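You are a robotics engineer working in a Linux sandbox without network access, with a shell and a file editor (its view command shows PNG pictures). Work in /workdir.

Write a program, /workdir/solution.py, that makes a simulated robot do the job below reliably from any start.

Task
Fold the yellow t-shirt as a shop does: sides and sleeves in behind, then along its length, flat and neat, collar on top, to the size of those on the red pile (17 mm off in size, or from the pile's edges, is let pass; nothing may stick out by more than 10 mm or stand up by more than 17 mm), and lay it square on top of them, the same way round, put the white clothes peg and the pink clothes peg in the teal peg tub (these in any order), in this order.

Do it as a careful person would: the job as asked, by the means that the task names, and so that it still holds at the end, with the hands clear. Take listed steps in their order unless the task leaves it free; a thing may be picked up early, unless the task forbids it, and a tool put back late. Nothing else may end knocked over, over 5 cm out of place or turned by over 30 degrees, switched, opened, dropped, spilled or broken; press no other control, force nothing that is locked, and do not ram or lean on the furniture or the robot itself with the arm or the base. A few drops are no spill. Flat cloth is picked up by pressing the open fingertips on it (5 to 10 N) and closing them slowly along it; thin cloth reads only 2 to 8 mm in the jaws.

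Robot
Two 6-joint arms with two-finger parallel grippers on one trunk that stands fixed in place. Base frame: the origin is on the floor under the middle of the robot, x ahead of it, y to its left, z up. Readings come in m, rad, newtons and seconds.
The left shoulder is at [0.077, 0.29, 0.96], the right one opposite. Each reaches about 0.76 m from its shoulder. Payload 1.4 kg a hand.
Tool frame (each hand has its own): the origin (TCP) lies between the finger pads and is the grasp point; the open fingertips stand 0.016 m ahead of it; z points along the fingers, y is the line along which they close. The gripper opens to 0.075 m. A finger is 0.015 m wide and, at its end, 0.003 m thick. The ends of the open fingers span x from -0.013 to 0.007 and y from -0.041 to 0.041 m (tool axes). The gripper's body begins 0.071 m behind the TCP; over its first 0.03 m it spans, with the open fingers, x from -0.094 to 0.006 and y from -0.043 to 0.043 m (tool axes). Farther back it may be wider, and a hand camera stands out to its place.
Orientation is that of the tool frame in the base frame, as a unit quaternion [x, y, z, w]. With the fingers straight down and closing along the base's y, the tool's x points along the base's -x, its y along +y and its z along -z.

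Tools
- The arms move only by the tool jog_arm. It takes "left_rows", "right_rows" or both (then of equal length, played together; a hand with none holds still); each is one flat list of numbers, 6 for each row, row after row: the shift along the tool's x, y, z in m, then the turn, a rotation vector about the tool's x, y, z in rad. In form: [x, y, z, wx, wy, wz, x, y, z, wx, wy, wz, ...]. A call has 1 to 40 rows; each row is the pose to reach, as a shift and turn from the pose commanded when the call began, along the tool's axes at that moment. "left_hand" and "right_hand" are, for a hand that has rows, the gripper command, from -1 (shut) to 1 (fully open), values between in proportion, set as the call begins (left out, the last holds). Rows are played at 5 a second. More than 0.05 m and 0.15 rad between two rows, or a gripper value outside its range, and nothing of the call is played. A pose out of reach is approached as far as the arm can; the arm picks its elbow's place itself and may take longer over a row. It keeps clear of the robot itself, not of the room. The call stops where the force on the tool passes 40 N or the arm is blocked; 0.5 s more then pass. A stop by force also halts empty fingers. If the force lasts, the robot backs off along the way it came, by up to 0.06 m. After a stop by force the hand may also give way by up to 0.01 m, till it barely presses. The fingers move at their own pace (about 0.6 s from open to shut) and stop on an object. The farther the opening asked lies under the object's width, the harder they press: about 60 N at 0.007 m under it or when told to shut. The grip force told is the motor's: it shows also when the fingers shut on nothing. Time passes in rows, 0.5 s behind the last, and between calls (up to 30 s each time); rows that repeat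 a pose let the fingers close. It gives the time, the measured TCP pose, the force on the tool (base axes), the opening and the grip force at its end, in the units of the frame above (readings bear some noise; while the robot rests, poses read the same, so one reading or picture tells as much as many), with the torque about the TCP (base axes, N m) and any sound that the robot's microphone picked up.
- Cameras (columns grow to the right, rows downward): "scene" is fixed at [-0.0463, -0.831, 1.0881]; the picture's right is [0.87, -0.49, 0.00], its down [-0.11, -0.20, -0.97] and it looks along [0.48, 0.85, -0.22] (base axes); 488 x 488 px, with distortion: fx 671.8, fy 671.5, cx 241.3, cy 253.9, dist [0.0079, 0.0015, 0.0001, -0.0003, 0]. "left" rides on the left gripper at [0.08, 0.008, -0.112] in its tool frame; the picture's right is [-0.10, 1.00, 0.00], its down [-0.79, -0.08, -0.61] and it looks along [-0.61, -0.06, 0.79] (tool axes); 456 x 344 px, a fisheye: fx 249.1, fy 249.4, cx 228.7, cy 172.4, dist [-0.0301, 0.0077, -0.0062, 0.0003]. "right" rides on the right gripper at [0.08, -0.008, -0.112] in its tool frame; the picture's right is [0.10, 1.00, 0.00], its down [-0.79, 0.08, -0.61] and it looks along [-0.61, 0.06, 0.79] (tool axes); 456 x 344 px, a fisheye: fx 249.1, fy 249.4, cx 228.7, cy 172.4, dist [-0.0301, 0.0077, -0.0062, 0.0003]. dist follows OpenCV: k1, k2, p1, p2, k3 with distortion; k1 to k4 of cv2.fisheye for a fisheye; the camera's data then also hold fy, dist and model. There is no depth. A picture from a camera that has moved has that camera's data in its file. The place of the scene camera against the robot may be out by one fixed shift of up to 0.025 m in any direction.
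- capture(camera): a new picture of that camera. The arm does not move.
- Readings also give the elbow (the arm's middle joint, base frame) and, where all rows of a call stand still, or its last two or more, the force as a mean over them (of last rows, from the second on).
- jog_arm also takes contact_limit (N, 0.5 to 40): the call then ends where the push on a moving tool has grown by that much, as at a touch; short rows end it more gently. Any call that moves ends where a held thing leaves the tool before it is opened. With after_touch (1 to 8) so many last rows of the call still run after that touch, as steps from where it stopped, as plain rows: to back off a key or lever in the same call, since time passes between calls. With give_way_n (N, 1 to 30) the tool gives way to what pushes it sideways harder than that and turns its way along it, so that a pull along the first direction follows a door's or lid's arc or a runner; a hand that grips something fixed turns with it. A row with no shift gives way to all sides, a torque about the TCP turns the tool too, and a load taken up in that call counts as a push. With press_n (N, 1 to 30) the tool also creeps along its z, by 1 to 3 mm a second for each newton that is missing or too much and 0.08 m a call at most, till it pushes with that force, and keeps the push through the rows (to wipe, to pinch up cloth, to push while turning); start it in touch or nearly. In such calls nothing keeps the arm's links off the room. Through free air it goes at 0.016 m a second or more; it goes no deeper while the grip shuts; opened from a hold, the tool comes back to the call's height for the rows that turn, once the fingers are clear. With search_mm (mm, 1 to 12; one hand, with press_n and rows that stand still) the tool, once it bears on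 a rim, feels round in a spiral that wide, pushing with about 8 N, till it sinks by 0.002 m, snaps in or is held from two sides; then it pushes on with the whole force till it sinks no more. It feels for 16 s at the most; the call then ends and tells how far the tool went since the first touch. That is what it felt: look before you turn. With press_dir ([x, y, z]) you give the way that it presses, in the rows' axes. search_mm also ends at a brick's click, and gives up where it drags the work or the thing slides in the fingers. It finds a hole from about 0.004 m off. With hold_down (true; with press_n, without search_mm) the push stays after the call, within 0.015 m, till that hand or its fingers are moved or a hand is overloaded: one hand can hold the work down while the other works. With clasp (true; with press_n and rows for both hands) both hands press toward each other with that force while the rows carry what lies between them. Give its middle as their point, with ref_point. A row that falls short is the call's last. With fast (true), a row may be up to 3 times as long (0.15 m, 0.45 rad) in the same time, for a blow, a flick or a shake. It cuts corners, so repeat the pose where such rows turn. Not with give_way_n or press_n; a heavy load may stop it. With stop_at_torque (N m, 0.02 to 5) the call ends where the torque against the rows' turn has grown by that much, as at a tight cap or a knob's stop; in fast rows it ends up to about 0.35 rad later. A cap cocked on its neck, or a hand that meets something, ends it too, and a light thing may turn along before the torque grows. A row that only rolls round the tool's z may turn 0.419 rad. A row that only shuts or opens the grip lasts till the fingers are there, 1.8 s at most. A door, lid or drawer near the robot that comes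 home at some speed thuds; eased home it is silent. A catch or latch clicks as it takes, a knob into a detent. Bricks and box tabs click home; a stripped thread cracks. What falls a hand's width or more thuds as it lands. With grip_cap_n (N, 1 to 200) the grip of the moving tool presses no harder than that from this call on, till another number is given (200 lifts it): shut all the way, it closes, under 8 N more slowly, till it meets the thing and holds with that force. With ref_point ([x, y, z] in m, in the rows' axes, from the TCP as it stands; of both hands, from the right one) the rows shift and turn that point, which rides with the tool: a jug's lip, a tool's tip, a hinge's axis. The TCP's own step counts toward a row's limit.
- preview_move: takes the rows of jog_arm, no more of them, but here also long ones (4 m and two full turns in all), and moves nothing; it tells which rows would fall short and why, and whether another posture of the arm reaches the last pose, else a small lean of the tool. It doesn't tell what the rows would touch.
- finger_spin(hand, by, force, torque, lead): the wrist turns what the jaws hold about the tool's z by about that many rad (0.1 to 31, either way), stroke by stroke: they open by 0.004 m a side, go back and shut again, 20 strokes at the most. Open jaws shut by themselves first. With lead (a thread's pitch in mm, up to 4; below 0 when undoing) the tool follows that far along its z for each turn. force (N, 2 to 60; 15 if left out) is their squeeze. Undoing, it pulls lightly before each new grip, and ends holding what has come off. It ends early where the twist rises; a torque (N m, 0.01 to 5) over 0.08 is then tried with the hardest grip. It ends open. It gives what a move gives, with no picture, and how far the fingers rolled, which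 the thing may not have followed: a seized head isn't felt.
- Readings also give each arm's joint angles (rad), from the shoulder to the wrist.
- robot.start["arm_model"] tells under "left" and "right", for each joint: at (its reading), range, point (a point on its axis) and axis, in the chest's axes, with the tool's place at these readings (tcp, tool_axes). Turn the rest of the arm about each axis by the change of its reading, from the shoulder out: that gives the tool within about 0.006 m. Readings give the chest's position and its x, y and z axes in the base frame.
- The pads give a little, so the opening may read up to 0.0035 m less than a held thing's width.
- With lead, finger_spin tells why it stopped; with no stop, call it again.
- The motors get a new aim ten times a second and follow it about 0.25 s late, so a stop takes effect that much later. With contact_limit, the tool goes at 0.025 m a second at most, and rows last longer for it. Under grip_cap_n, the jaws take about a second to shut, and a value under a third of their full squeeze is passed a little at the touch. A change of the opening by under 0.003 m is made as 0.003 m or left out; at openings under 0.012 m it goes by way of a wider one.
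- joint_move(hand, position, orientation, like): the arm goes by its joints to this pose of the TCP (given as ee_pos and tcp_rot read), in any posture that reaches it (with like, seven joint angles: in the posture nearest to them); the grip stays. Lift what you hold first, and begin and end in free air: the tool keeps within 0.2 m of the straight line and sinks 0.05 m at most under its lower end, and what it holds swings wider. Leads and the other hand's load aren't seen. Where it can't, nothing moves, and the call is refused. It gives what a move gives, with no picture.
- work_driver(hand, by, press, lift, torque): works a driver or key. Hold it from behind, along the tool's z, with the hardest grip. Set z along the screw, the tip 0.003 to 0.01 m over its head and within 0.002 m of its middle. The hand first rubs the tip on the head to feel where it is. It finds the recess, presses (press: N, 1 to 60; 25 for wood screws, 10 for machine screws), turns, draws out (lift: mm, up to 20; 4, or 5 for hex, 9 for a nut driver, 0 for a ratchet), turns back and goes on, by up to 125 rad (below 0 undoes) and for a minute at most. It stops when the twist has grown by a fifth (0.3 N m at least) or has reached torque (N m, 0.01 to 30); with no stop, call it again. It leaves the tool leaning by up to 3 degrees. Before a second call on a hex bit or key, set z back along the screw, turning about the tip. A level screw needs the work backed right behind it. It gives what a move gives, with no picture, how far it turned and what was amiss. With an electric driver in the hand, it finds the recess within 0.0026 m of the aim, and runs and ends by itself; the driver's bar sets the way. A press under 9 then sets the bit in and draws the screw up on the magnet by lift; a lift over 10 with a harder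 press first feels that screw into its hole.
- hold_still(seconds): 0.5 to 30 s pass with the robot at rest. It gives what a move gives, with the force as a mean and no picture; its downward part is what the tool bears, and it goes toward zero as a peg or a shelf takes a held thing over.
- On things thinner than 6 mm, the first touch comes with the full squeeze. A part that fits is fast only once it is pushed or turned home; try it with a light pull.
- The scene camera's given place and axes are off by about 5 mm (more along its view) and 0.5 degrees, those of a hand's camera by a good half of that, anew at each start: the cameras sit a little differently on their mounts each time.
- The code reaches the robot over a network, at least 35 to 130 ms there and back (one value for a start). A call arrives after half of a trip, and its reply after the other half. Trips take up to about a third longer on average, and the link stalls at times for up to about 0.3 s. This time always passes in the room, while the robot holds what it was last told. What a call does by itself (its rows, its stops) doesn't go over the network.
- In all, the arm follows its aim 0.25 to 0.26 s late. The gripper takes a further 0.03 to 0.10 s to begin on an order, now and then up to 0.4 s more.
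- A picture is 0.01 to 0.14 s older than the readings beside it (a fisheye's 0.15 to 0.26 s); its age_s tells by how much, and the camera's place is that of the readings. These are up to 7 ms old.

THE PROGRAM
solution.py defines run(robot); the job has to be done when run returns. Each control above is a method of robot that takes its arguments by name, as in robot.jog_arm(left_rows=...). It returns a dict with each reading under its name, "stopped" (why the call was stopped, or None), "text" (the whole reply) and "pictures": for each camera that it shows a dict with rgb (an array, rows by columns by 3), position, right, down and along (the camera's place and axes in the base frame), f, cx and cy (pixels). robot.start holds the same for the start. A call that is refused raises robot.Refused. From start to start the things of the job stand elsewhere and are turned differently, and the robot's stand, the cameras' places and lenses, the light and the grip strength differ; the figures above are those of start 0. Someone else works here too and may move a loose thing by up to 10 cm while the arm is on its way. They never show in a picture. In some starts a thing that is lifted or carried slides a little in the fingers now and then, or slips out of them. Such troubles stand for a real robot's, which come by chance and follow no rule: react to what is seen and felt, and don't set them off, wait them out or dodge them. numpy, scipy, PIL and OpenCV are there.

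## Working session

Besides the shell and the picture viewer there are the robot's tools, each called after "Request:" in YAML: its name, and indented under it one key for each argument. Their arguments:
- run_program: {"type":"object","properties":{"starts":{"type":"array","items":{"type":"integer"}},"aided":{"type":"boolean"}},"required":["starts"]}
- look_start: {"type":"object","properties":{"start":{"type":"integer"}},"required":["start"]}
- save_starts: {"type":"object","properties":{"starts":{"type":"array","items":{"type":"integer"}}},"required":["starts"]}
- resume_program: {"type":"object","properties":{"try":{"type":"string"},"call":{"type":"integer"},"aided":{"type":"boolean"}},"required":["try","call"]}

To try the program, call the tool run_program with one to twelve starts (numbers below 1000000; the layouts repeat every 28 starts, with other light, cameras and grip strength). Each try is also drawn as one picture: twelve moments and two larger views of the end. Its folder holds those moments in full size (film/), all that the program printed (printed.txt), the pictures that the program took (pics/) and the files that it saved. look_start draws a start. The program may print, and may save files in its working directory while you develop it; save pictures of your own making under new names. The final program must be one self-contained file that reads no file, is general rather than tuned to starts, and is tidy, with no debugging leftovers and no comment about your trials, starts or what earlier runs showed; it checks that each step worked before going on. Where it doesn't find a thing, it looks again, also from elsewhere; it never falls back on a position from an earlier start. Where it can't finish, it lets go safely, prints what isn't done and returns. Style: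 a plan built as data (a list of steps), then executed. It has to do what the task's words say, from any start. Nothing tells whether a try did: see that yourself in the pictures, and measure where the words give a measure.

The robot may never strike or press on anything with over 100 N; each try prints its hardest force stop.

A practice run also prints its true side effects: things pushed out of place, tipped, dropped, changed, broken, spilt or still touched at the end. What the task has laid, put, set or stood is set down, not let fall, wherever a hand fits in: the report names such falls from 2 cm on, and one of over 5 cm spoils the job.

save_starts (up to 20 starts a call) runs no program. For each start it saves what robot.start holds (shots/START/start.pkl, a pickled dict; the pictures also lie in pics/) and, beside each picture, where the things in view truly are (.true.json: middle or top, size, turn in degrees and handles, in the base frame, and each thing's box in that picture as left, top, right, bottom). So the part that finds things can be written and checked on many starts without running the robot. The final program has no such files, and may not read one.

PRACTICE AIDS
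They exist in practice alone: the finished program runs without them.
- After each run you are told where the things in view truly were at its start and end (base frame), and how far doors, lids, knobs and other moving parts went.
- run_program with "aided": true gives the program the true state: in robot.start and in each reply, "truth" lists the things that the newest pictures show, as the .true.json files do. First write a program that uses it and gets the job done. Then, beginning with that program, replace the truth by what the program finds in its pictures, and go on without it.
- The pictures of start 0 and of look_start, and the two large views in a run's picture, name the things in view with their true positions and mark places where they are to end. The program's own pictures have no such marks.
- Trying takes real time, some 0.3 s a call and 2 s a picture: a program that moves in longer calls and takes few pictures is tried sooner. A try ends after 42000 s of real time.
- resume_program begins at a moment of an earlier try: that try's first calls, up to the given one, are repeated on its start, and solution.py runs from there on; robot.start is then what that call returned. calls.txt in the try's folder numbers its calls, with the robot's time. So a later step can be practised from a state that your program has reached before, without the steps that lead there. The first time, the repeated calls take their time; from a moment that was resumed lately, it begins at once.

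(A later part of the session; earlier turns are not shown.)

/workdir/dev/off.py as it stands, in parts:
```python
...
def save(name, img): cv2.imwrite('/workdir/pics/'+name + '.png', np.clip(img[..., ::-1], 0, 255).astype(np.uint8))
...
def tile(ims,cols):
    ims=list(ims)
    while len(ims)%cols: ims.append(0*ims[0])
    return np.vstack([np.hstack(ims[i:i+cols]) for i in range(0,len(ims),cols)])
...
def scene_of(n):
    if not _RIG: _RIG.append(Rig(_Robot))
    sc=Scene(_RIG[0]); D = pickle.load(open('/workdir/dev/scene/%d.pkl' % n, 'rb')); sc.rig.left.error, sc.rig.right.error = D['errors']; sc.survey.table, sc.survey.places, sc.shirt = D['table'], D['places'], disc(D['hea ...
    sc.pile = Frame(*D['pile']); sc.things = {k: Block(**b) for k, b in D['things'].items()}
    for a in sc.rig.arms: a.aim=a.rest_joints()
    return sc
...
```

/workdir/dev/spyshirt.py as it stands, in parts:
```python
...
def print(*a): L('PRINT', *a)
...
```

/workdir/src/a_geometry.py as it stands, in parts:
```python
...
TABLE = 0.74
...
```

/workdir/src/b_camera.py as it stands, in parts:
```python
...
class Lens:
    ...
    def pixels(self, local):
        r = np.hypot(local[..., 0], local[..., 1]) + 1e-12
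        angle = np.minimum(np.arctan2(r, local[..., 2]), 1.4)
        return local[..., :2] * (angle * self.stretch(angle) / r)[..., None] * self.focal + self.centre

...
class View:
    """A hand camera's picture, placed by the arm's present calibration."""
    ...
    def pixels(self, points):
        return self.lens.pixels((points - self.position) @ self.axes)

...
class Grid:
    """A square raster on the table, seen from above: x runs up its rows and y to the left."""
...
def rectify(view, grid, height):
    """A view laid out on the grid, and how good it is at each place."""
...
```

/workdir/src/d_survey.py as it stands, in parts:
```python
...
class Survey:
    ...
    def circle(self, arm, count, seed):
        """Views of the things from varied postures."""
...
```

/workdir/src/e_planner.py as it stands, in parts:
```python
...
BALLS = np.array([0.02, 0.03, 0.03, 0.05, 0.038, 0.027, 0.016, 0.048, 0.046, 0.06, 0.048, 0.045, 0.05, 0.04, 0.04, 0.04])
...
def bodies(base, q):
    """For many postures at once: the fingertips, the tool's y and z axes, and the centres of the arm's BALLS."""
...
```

```bash
cd /workdir; sed -n 1,24p runs/069_start374/log.txt | cut -c1-160; grep -n -A14 "STEP put the pink" runs/069_start374/log.txt | cut -c1-160; ls runs/069_start374/pics | tail -5; cat src/c_*.py
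```

```text
[1|0|c0] STEP find the things
[84|100|c92]   packet [0.181, 0.223] [0.522, -0.219] 4.9556
[84|100|c92]   bulge 2
[87|102|c94]   at white peg [0.409, -0.061] 0.02
[89|104|c96]   at pink peg [0.277, -0.086] -0.24
[90|106|c98]   at tub [0.285, -0.305] -1.51
[90|106|c98] STEP move the pegs out of the way
[93|109|c100]   at white peg [0.409, -0.061] 0.01
[94|112|c101]   course r 22 151 4.6 r:gap1@11=5 r:px@11=2 r:level@11=2
[94|112|c101]   course r 31 15 1.0 
[99|118|c106]   pinch True [17.9] [[-1.0, 1.0, 3.0]]
[101|121|c107]   follow True [17.9] [[-1.0, 0.0, 50.0]]
[103|123|c109]   follow True [17.9] [[-2.0, 0.0, 0.0]]
[103|123|c109]   open from [17.9]
[107|128|c113]   at white peg [0.38, -0.329] -0.78
[107|128|c113]   course l 22 677 9.4 l:gap5@14=9 l:gap1@13=5 l:gap2@11=5
[107|128|c113]   course r 22 173 4.9 r:gap1@11=5 r:px@11=2 r:gap2@13=2
[109|130|c115]   at pink peg [0.277, -0.086] -0.24
[110|132|c116]   course r 32 419 7.4 r:gap1@11=7 r:level@11=4 r:py@11=4
[110|132|c116]   course r 31 790 13.8 r:gap5@11=14 r:level@11=11 r:pz@11=7
[110|132|c116]   course r 31 162 3.7 r:gap1@11=4 r:py@11=2 r:level@11=2
[110|132|c116]   course r 37 62 0.9 
[111|132|c117]    ?? right hand would fall short: row 8, 9, 10, 11, 12, 13, 14, 15, 16, 17, 18, 19, 20 (row 8: joint 6 at its end (1 is at the shoulder); short 
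[116|140|c121]   pinch True [18.2] [[0.0, 0.0, 0.0]]
431:[6896|1334|c783] STEP put the pink peg in the tub
432-[6897|1335|c785]   at tub [0.284, -0.311] -1.54
433-[6901|1339|c789]   at pink peg [0.653, -0.328] 0.66
434-[6902|1341|c790]   course r 37 133 2.9 
435-[6907|1348|c795]   open from [0.0]
436-[6909|1351|c797]   pinch False [0.0] [[-28.0, -31.0, 95.0]]
437-[6911|1353|c799]   at tub [0.282, -0.306] -1.51
438-[6915|1357|c803]   at pink peg [0.653, -0.327] 0.66
439-[6916|1360|c804]   course r 37 137 2.9 
440-[6920|1366|c809]   open from [0.0]
441-[6923|1369|c811]   pinch False [0.0] [[-28.0, -32.0, 100.0]]
442-[6925|1371|c813]   at tub [0.284, -0.311] -1.52
443-[6928|1375|c817]   at pink peg [0.652, -0.328] 0.66
444-[6929|1377|c818]   course r 37 131 2.8 
445-[6932|1381|c821]    !! jog_arm ['stopped in row 4 (right hand): the force on the tool passed its limit at 62 N (the readings are from after the stop); the c
915_right.png
917_right.json
917_right.png
919_right.json
919_right.png
# ---------------------------------------------------------------- motion

class Rig:
    """Moves both arms in the base frame, making up for their calibration and friction."""

    def __init__(self, robot):
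        self.robot, self.time = robot, 0.0
        self.left, self.right = Arm("left", robot.start), Arm("right", robot.start)
        self.arms = self.right.partner, self.left.partner = [self.left, self.right]
        self.outlooks = {arm: self.make_outlooks(arm) for arm in self.arms}

    def call(self, control, **arguments):
        """Calls a control and notes its readings; False if the robot refused or broke off."""
        try:
            reply = getattr(self.robot, control)(**arguments)
        except self.robot.Refused:
            return False
        self.time = reply["time_s"]
        for arm in self.arms:
            arm.update(reply)
        return not reply["stopped"] and "out of reach" not in reply["text"]

    def get_in_step(self, arm, *postures):
        """An absolute move to the first posture that the robot accepts, after which the commanded pose is known."""
        for q in postures:
            p, tool = forward(arm.base, q)
            arm.way = np.sign(q - arm.read)
            if self.call("joint_move", hand=arm.side, position=(p - TIP_AHEAD * tool[:, 2]).tolist(),
                         orientation=Rotation.from_matrix(tool).as_quat().tolist()):
                arm.aim, arm.command, arm.in_step = q.copy(), q.copy(), True
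                return
        raise Trouble(f"the {arm.side} arm is stuck")

    def recover(self, arm):
        """After a call that broke off: up into free air and back in step."""
        p, tool = forward(arm.base, arm.read)
        away = 0.04 * UP * (p[2] < TABLE + 0.12) + 0.02 * unit(forward(arm.base, arm.rest_joints())[0] - p)
        rows = [float(x) for share in (0.7, 1.4) for x in (*(share * tool.T @ away), 0, 0, 0)]
        self.call("jog_arm", **{arm.side + "_rows": rows})
        self.get_in_step(arm, np.clip(arm.read, JOINT_LOW + 0.05, JOINT_HIGH - 0.05), arm.rest_joints())

    @staticmethod
    def commands(arm, track, pushes):
        """Joint commands that lead the track by the friction and press down with the given forces."""
        way, last, out = arm.way, arm.aim, []
        for q, push in zip(track, pushes):
            way = np.clip(way + (q - last) / 0.004, -1, 1)
            points, axes, tool = skeleton(arm.base, q)
            torque = np.cross(axes, points[5] + tool @ TIP - points) @ (-push * UP)
            out.append(q + JOINT_LAG * way + torque / JOINT_STIFFNESS)
            last = q
        return np.clip(out, JOINT_LOW - [0, 0, 0.08, 0.03, 0.03, 0.04], JOINT_HIGH + 0.035), way

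    def play(self, tracks, jaws=None, push=0.0, settle=0):
        """Plays joint tracks of equal length; False if the robot broke them off."""
        count = len(next(iter(tracks.values())))
        plans, ways = {}, {}
        for arm, track in tracks.items():
            commands, ways[arm] = self.commands(arm, track, np.broadcast_to(push, count))
            plans[arm] = [arm.command, *commands, *[commands[-1]] * settle]
        longest, i = 0.0, 1
        while i < len(plans[arm]):
            size = max(self.row_size(a, plan[i - 1], plan[i]) for a, plan in plans.items())
            if size > 2.9:
                for plan in plans.values():
                    plan.insert(i, (plan[i - 1] + plan[i]) / 2)
            else:
                longest, i = max(longest, size), i + 1
        for first in range(1, i, 40):
            call = {"fast": True} if longest > 0.98 else {}
            for arm, plan in plans.items():
                call[arm.side + "_rows"] = self.rows(arm, plan[first - 1], plan[first:first + 40])
                if jaws and arm in jaws:
                    arm.jaw = jaws[arm]
                    call[arm.side + "_hand"] = float(np.clip(2 * arm.jaw / JAW_OPEN - 1, -1, 1))
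            if not self.call("jog_arm", **call):
                for arm in plans:
                    arm.aim, arm.command, arm.in_step = arm.read.copy(), arm.read.copy(), False
                return False
        for arm, plan in plans.items():
            arm.aim, arm.command, arm.way = np.array(tracks[arm][-1]), plan[-1], ways[arm]
        return True

    def allows(self, tracks):
        """Asks the robot whether it would follow these tracks."""
        call = {}
        for arm, track in tracks.items():
            commands = self.commands(arm, track, np.zeros(len(track)))[0]
            call[arm.side + "_rows"] = self.rows(arm, arm.command, commands[::-1 - len(track) // 40][::-1])
        try:
            return "would meet" not in self.robot.preview_move(**call)["text"]
        except self.robot.Refused:
            return True

    @staticmethod
    def rows(arm, origin, commands):
        p0, tool0 = forward(arm.base, origin)
        rows = []
        for q in commands:
            p, tool = forward(arm.base, q)
            rows += [*(tool0.T @ (p - p0 - TIP_AHEAD * (tool[:, 2] - tool0[:, 2]))), *turn_of(tool0.T @ tool)]
        return [float(x) for x in rows]

    def row_size(self, arm, q0, q1):
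        row = self.rows(arm, q0, [q1])
        return max(norm(row[:3]) / 0.05, norm(row[3:]) / 0.15)

    def swing(self, goals, jaws=None, settle=0, floor=0.1):
        """Moves by the joints through free air, keeping the fingertips `floor` above the table on the way."""
        count = int(max(np.ceil(abs((q - arm.aim) * [1, 1, 1, 0.7, 0.7, 0.6]).max() / 0.2) for arm, q in goals.items()))
        count = max(count, 1)
        tracks = {}
        for arm, goal in goals.items():
            tracks[arm] = [arm.aim + (goal - arm.aim) * i / count for i in range(1, count + 1)]
            for q in tracks[arm][:-1]:
                while forward(arm.base, q)[0][2] < TABLE + floor and q[1] > -0.9:
                    q[1] -= 0.03
        if not self.play(tracks, jaws, settle=settle):
            for arm in goals:
                self.recover(arm)

    def grip(self, jaws, rows=3, push=0.0):
        return self.play({arm: [arm.aim] * rows for arm in jaws}, jaws, push)

    def rest(self, *arms):
        goals = {arm: arm.rest_joints() for arm in arms if abs(arm.rest_joints() - arm.aim).max() > 0.02}
        if goals:
            self.swing(goals)

    def snap(self, arm):
        return View(arm, np.array(self.robot.capture(camera=arm.side)["pictures"][arm.side]["rgb"]))

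    def view_from(self, arm, q):
        self.swing({arm: q}, {arm: 0.0}, settle=2)
        if arm.width > 0.004:
            self.grip({arm: 0.0}, 2)
        return self.snap(arm)

    @staticmethod
    def make_outlooks(arm):
        """Postures well above the table to look from, with the camera's place and axes in each."""
        postures = np.random.default_rng(1).uniform([-1.2, -0.5, 0.5, 0.3, -0.8, -1.8], [1.2, 1.3, 2.0, 1.48, 0.8, 1.8],
                                                    (7000, 6))
        kept = []
        for q in postures:
            p, tool = forward(arm.base, q)
            if p[2] > TABLE + 0.17 and 0.22 < p[0] < 0.7 and tool[2, 2] < -0.5 and -0.1 < p[1] * arm.sign < 0.48:
                kept.append((q, p + tool @ arm.mount[0], tool @ arm.mount[1]))
        return [np.array(column) for column in zip(*kept)]

    def outlook_quality(self, arm, points):
        """For each outlook and point, how sharply and how squarely the point is seen past the other arm."""
        _, places, axes = self.outlooks[arm]
        offsets = points - places[:, None]
        at = np.clip(arm.lens.pixels(offsets @ axes), 0, [455, 343]).astype(int)
        clear = ndimage.binary_erosion(clear_pixels(arm.side, True), iterations=6)
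        balls = bodies(arm.partner.base, arm.partner.aim)[3] - places[:, None]
        along = np.maximum(unit(offsets) @ balls.transpose(0, 2, 1), 0)
        hidden = (norm(balls)[:, None]**2 - along**2 < BALLS**2).any(-1)
        return (clear[at[..., 1], at[..., 0]] & ~hidden) * abs(offsets[..., 2])**3 / norm(offsets)**4

    def free_outlooks(self, arm):
        """Parks the other arm unless it holds something, and tells which outlooks can be reached past it."""
        other = arm.partner
        if not other.holding:
            self.rest(other)
        balls = bodies(arm.base, np.linspace(arm.rest_joints(), self.outlooks[arm][0], 3)[1:])[3]
        gaps = norm(balls[..., None, :] - bodies(other.base, other.aim)[3]) - BALLS - BALLS[:, None]
        return gaps.min((0, 2, 3)) > 0.05

    def look_at(self, arm, places, count):
        """`count` views that together show these places on the table best."""
        quality = self.free_outlooks(arm)[:, None] * self.outlook_quality(arm, on_plane(places, 0.0))
        chosen = []
        for _ in range(3 * count):
            chosen = chosen[1:] if len(chosen) == count else chosen
            had = quality[chosen].max(0) if chosen else 0.0
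            chosen.append(np.log(np.maximum(quality, had) + 0.01 * quality + 0.05).sum(1).argmax())
        postures = sorted(self.outlooks[arm][0][chosen], key=lambda q: abs(q - arm.aim).max())
        return [self.view_from(arm, np.clip(q - arm.joint_error(q), JOINT_LOW, JOINT_HIGH)) for q in postures]

    def look_round(self, arm, places, count):
        """Views of these places from `count` different sides, taken as they are asked for."""
        self.rest(arm.partner)
        postures, cameras, _ = self.outlooks[arm]
        merit = np.log(self.outlook_quality(arm, on_plane(places, 0.02)) + 0.05).sum(1)
        for _ in range(count):
            best = merit.argmax()
            merit[norm(cameras - cameras[best]) < 0.09] = -np.inf
            yield self.view_from(arm, np.clip(postures[best] - arm.joint_error(postures[best]), JOINT_LOW, JOINT_HIGH))

    def by_distance(self, place):
        return sorted(self.arms, key=lambda arm: (arm.holding, arm.distance(place)))
```

View /workdir/runs/069_start374/film.png

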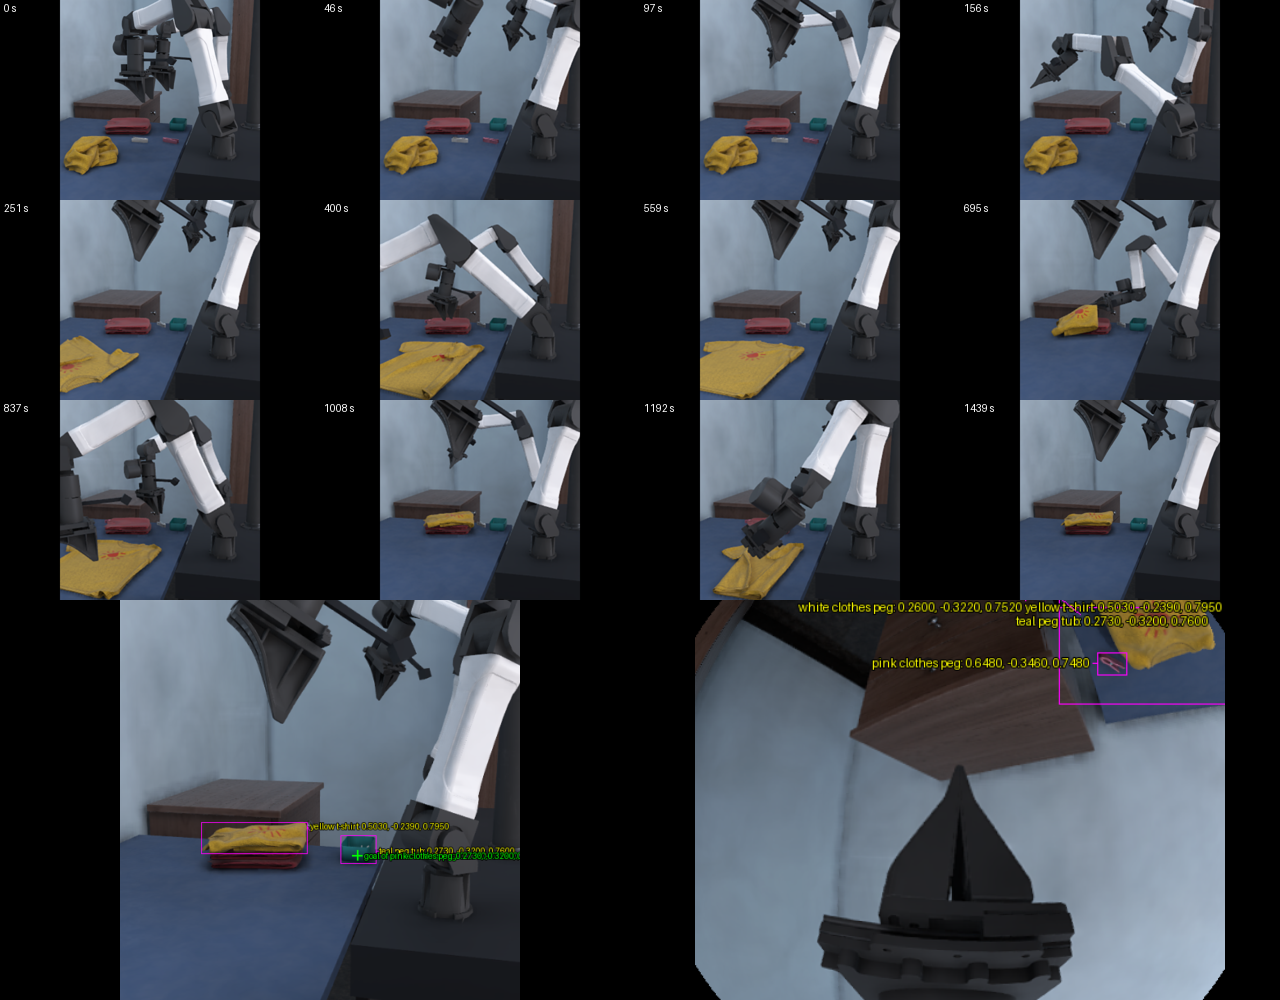

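```bash
cd /workdir; grep -n "def margin" -B2 -A12 src/d_*.py; grep -n "self.table" src/d_*.py; cat > /tmp/ch.py <<'E'
exec(open('/workdir/dev/off.py').read())
import json
sc=scene_of(374); r=sc.rig.right; print(sc.survey.table)
q=np.array([-0.22, 1.07, 1.02, 0.54, 0.96, -0.69]); b=bodies(r.base,q); print(b[0].round(3)); print(np.c_[b[3]-(0,0,TABLE),BALLS].round(3)[:10])
fs=sorted(glob.glob('/workdir/runs/069_start374/pics/*_right.json')); ims=[]
for f in fs[:14]+fs[-3:]:
    c=json.load(open(f)); im=cv2.imread(f[:-4]+'png')[...,::-1]
    v=View(r,im); v.position=np.array(c['position']); v.axes=np.array([c['right'],c['down'],c['along']]).T
    ims.append(v)
g=Grid((.65,-.45),.35,.002); out=[]
for h in (0,.06,.11,.16):
    R=[rectify(v,g,h) for v in ims]; W=np.array([(x[1]>0)*1. for x in R])[...,None]; im=((np.array([x[0] for x in R])*W).sum(0)/(W.sum(0)+1e-6)*1.6).clip(0,255).astype(np.uint8).copy()
    for p,rad in zip(b[3][:10],BALLS): cv2.circle(im,tuple(g.pixels(p[:2]).astype(int)),int(rad/.002),(0,255,0))
    out.append(im)
save('tmp',tile(out,4))
E
python3 /tmp/ch.py
```

```text
178-        raise Trouble("the table and the things on it could not be measured")
179-
180:    def margin(self, places):
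181-        """How far inside the table's edges these places are."""
182-        inward = heading(self.table[0])
183-        depth, along = places @ inward, places @ left_of(inward)
184-        return np.minimum(np.minimum(depth - self.table[1], self.table[3] - depth), along - self.table[2])
185-
186-
59:        self.table = None  # turn, front edge, right edge, back edge, thickness
86:        self.table = np.array([turn, front, right, back, 0.02])
117:        scene = np.r_[self.table, np.ravel(list(self.places.values()))]
142:        self.table, self.places = scene[:5], dict(zip(self.places, scene[5:].reshape(-1, 2)))
182:        inward = heading(self.table[0])
184:        return np.minimum(np.minimum(depth - self.table[1], self.table[3] - depth), along - self.table[2])
[ 0.0304125   0.21599925 -0.39540084  0.92370224  0.00906569]
[ 0.551 -0.579  0.865]
[[ 0.556 -0.548  0.142  0.02 ]
 [ 0.57  -0.499  0.129  0.03 ]
 [ 0.579 -0.531  0.186  0.03 ]
 [ 0.585 -0.486  0.172  0.05 ]
 [ 0.581 -0.45   0.193  0.038]
 [ 0.46  -0.48   0.196  0.027]
 [ 0.505 -0.473  0.193  0.016]
 [ 0.577 -0.416  0.213  0.048]
 [ 0.616 -0.424  0.235  0.046]
 [ 0.542 -0.408  0.277  0.06 ]]
```

View /workdir/pics/tmp.png

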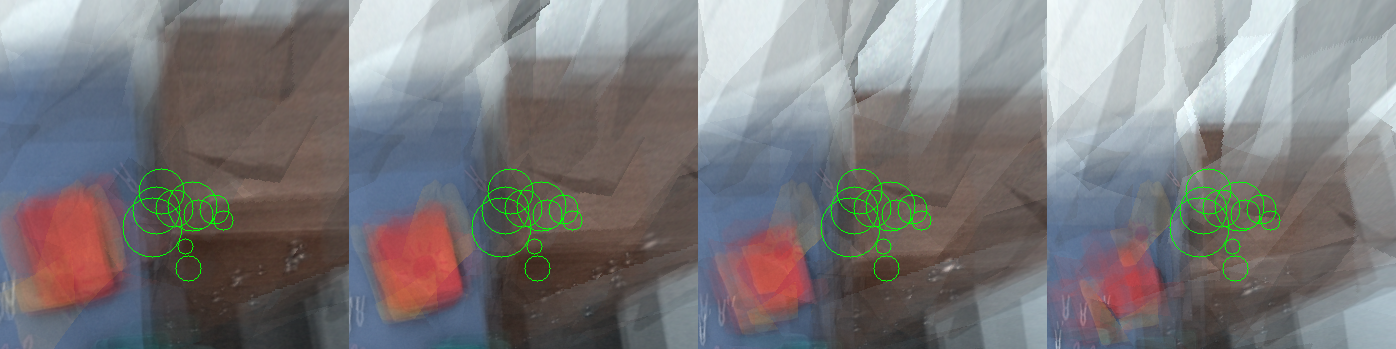

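```bash
cd /workdir; grep -n "joint angles" src/a_*.py; sed -i 's/0.54, 0.96, -0.69\])/0.54, 0.96-np.pi\/2, -0.69])/' /tmp/ch.py; python3 /tmp/ch.py
```

```text
181:        j = reply[self.side + "_joint angles"]
[ 0.0304125   0.21599925 -0.39540084  0.92370224  0.00906569]
[ 0.645 -0.347  0.792]
[[ 0.632 -0.361  0.082  0.02 ]
 [ 0.607 -0.342  0.125  0.03 ]
 [ 0.647 -0.394  0.12   0.03 ]
 [ 0.62  -0.377  0.154  0.05 ]
 [ 0.598 -0.397  0.184  0.038]
 [ 0.531 -0.441  0.089  0.027]
 [ 0.557 -0.423  0.12   0.016]
 [ 0.577 -0.416  0.213  0.048]
 [ 0.616 -0.424  0.235  0.046]
 [ 0.542 -0.408  0.277  0.06 ]]
```

View /workdir/pics/tmp.png

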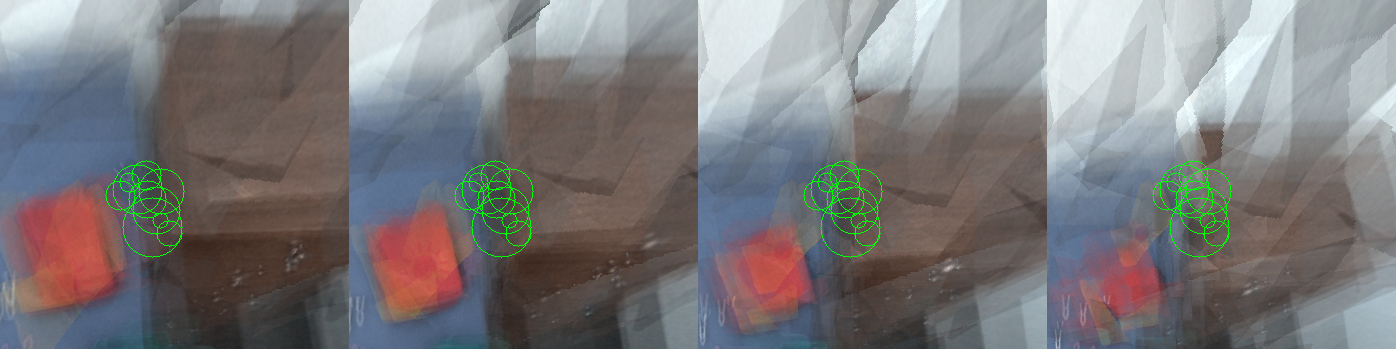

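```bash
cd /workdir; wc -l src/*.py; grep -n "table\b" src/*.py | head -60
```

```text
   229 src/a_geometry.py
   141 src/b_camera.py
   195 src/c_motion.py
   186 src/d_survey.py
   206 src/e_planner.py
   127 src/f_shapes.py
   123 src/g_scene.py
   128 src/h_hands.py
   133 src/i_sight.py
   232 src/j_spread.py
   151 src/k_fold.py
   211 src/l_stack.py
   130 src/m_pegs.py
    58 src/y_plan.py
  2250 total
src/a_geometry.py:219:        """The same with both fingertips on the table, closing within `twist` of a direction."""
src/b_camera.py:58:        self.table = (blue - red > 0.3) & (blue > 0.12) & (red < -0.08) & (red > -0.42) & (light > 30)
src/b_camera.py:59:        level = np.median(light[self.table]) if self.table.any() else 110
src/b_camera.py:100:    """A square raster on the table, seen from above: x runs up its rows and y to the left."""
src/c_motion.py:109:        """Moves by the joints through free air, keeping the fingertips `floor` above the table on the way."""
src/c_motion.py:141:        """Postures well above the table to look from, with the camera's place and axes in each."""
src/c_motion.py:172:        """`count` views that together show these places on the table best."""
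src/d_survey.py:3:# name: height of its middle, least and greatest area seen from above, share of table around it, weight
src/d_survey.py:9:    """Outlines, on the table, of what this view shows whole that could be the thing; the largest first."""
src/d_survey.py:21:        if colours.table[ring].mean() > surround * strictness:
src/d_survey.py:31:    """Pixels on the rim of the table."""
src/d_survey.py:32:    labels, _ = ndimage.label(ndimage.binary_opening(colours.table, iterations=2))
src/d_survey.py:33:    table = ((np.bincount(labels.ravel()) > 1500)[labels] & (labels > 0)).astype(np.uint8)
src/d_survey.py:34:    if not table.any():
src/d_survey.py:36:    pixels = np.vstack([c[:, 0] for c in cv2.findContours(table, cv2.RETR_EXTERNAL, cv2.CHAIN_APPROX_NONE)[0]])
src/d_survey.py:46:    slope = np.stack(np.gradient(cv2.GaussianBlur(table.astype(np.float32), (0, 0), 3))[::-1], -1)
src/d_survey.py:55:    """Fits the table's edges, the things on it and both arms' errors to many views at once."""
src/d_survey.py:59:        self.table = None  # turn, front edge, right edge, back edge, thickness
src/d_survey.py:86:        self.table = np.array([turn, front, right, back, 0.02])
src/d_survey.py:89:        """Pixel errors of one view, their weights, and the table edge that each rim pixel lies on."""
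src/d_survey.py:117:        scene = np.r_[self.table, np.ravel(list(self.places.values()))]
src/d_survey.py:142:        self.table, self.places = scene[:5], dict(zip(self.places, scene[5:].reshape(-1, 2)))
src/d_survey.py:178:        raise Trouble("the table and the things on it could not be measured")
src/d_survey.py:181:        """How far inside the table's edges these places are."""
src/d_survey.py:182:        inward = heading(self.table[0])
src/d_survey.py:184:        return np.minimum(np.minimum(depth - self.table[1], self.table[3] - depth), along - self.table[2])
src/e_planner.py:56:    They touch down with `force`, `slide` on over the table, and shut while the hand moves on by `scoop`. To let go they
src/f_shapes.py:23:    """Where a pattern lies on the table, or many such places at once."""
src/g_scene.py:1:# ---------------------------------------------------------------- the things on the table
src/g_scene.py:26:    """Where the things lie, and where the table is free."""
src/g_scene.py:37:        self.map_table()
src/g_scene.py:42:    def map_table(self):
src/g_scene.py:43:        """Finds the shirt, and beyond it where the table's other things begin."""
src/g_scene.py:49:            masks = np.dstack([view.clear(), colours.table, colours.shirt]) & view.clear()[..., None]
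src/g_scene.py:56:        table = Frame(np.median(places[shirt], axis=0), self.survey.table[0])
src/g_scene.py:57:        self.shirt = disc(table.origin, 0.17)
src/g_scene.py:58:        along = table.local(places)[:, 1]
src/g_scene.py:60:        self.things["others"] = Block(table(0.0, taken[8] + 0.49), table.turn, (1.0, 0.5), TABLE + 0.3)
src/g_scene.py:82:                        if self.on_table(centroid(outline)) and self.things["pile"].gap(centroid(outline)) > 0.008:
src/g_scene.py:99:    def on_table(self, places):
src/g_scene.py:114:        """How far these places are from the table's edges, the robot and the things."""
src/g_scene.py:118:        """Frames all over the table."""
src/g_scene.py:120:        places = places[self.on_table(places)]
src/i_sight.py:108:        colours, on_table = Colours(image), self.scene.on_table(grid.all_places())
src/i_sight.py:109:        mask = ndimage.binary_opening((colours.shirt | colours.print) & seen & on_table, iterations=2)
src/j_spread.py:7:    """A way to hang the shirt up and draw it out over the table, along the x of a frame.
src/j_spread.py:23:        """The best places on the table for it, best first. Where room is short, the cloth may touch the pile."""
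src/j_spread.py:56:        """Up from this `level`, where the shirt has its `middle`, then down and along the table."""
src/k_fold.py:110:        """The strip's frame, swung round by as little as keeps the fold on the table after this tow."""
src/l_stack.py:88:    """Takes the right corner of the fold between level fingers and draws the packet over the table and onto the pile."""
src/l_stack.py:159:            if ease > 1 and self.scene.on_table(place):
src/m_pegs.py:42:        """How far these places lie within the part of the table that the shirt needs."""
src/m_pegs.py:43:        along = left_of(heading(self.scene.survey.table[0]))
src/m_pegs.py:118:        return seen.sum() < 8 or Colours(view.image()).table[tuple(at[seen].T)].mean() < 0.3
```

```bash
cd /workdir; cat src/g_scene.py
```

```text
# ---------------------------------------------------------------- the things on the table

PEGS = ("white peg", "pink peg")
SIZES = {"white peg": (0.07, 0.021, 0.016), "pink peg": (0.07, 0.021, 0.016), "tub": (0.11, 0.075, 0.04)}
FOLDED, PILE_HEIGHT = np.array([0.189, 0.229]), 0.042


def long_axis(outline):
    m = cv2.moments(np.float32(outline) * 1000)
    return np.arctan2(2 * m["mu11"], m["mu20"] - m["mu02"]) / 2


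def shared_outline(views, grid, height, colour):
    """The outline, at this height, of what has the colour in every view that sees it."""
    mask, seen = True, False
    for view in views:
        image, quality = rectify(view, grid, height)
        mask, seen = mask & (colour(Colours(image)) | (quality <= 0)), seen | (quality > 0)
    mask = ndimage.binary_opening(mask & seen, iterations=2)
    if mask.sum() * grid.cell**2 < 0.002:
        raise Trouble("a thing is not where it was seen before")
    return Outline(mask, grid)


class Scene:
    """Where the things lie, and where the table is free."""

    def __init__(self, rig):
        self.rig, self.survey = rig, Survey(rig)
        self.things = {}
        self.pile = self.shirt = None
        self.shirt_views = []

    def explore(self):
        self.survey = Survey(self.rig)
        self.survey.run()
        self.map_table()
        self.find_pile()
        for name in SIZES:
            self.locate(name)

    def map_table(self):
        """Finds the shirt, and beyond it where the table's other things begin."""
        grid = Grid((0.45, 0.25), 0.75, 0.01)
        places = grid.all_places()[self.survey.margin(grid.all_places()) > 0.03]
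        counts = np.zeros((len(places), 3))
        for view in self.survey.views:
            colours = Colours(view.image())
            masks = np.dstack([view.clear(), colours.table, colours.shirt]) & view.clear()[..., None]
            at = np.clip(view.pixels(on_plane(places, 0.0)), 0, [455, 343]).astype(int)
            counts += masks[at[:, 1], at[:, 0]]
        seen, bare, yellow = counts.T
        shirt = (yellow > 0.5 * seen) & (yellow > 3)
        if not shirt.any():
            raise Trouble("the yellow shirt is not in sight")
        table = Frame(np.median(places[shirt], axis=0), self.survey.table[0])
        self.shirt = disc(table.origin, 0.17)
        along = table.local(places)[:, 1]
        taken = np.sort(np.r_[along[(bare < 0.3 * seen) & (along > 0.3) & (places[:, 0] > 0.22)], [0.7] * 9])
        self.things["others"] = Block(table(0.0, taken[8] + 0.49), table.turn, (1.0, 0.5), TABLE + 0.3)
        for arm, columns in self.rig.outlooks.items():
            clear = (self.things["others"].gap(bodies(arm.base, columns[0])[3]) - BALLS).min(1) > 0.02
            self.rig.outlooks[arm] = [column[clear] for column in columns]

    def find_pile(self):
        place = self.survey.places["pile"]
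        for arm in self.rig.by_distance(place):
            views = self.rig.look_round(arm, disc(place, 0.17), 3)
            outline = shared_outline(views, Grid(place, 0.2, 0.001), 0.025, lambda colours: colours.things["pile"])
            collar = outline.find(COLLAR)[0]
            if outline.agreement(COLLAR, collar, 0.003) > 0.75:
                self.pile = Frame(Packet(outline, collar.turn).frame.origin, collar.turn)
                self.things["pile"] = Block(self.pile.origin, collar.turn, FOLDED / 2, TABLE + PILE_HEIGHT)
                return
        raise Trouble("the collar of the red pile is not to be seen")

    def sightings(self, name, place):
        for radius in (0.07, 0.3):
            for arm in self.rig.by_distance(place):
                for view in self.rig.look_round(arm, disc(place, radius), 3):
                    for outline in find_landmark(view, Colours(view.image()), name, 0.6):
                        if self.on_table(centroid(outline)) and self.things["pile"].gap(centroid(outline)) > 0.008:
                            yield outline

    def locate(self, name):
        """Looks for a peg or the tub, first where it last was, till it is seen from close by."""
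        for _ in range(4):
            last = self.survey.places[name]
            outline = next(self.sightings(name, last), None)
            if outline is None:
                break
            place = self.survey.places[name] = centroid(outline)
            if norm(place - last) < 0.03:
                size = np.array(SIZES[name])
                self.things[name] = Block(place, long_axis(outline), size[:2] / 2, TABLE + size[2])
                return self.things[name]
        raise Trouble(f"the {name} is not to be seen")

    def on_table(self, places):
        return (self.survey.margin(places) > -0.02) & (self.things["others"].gap(places) > -0.02)

    def level(self, places):
        """The height of what lies under all of these places, or None at the pile's edge."""
        gaps = self.things["pile"].gap(np.array(places))
        return 0.0 if gaps.min() > 0.012 else PILE_HEIGHT if gaps.max() < -0.012 else None

    def blocks(self, *but):
        return [block for name, block in self.things.items() if name not in but]

    def gap(self, places, *but):
        return np.min([block.gap(places) for block in self.blocks(*but) + TRUNK[:1]], 0)

    def room(self, places, *but):
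        """How far these places are from the table's edges, the robot and the things."""
        return np.minimum(self.survey.margin(places), self.gap(places, *but))

    def spots(self, step, turns):
        """Frames all over the table."""
        places = Grid((0.45, 0.1), 0.65, step).all_places().reshape(-1, 2)
        places = places[self.on_table(places)]
        return Frame(np.repeat(places, len(turns), 0), np.tile(turns, len(places)))
```

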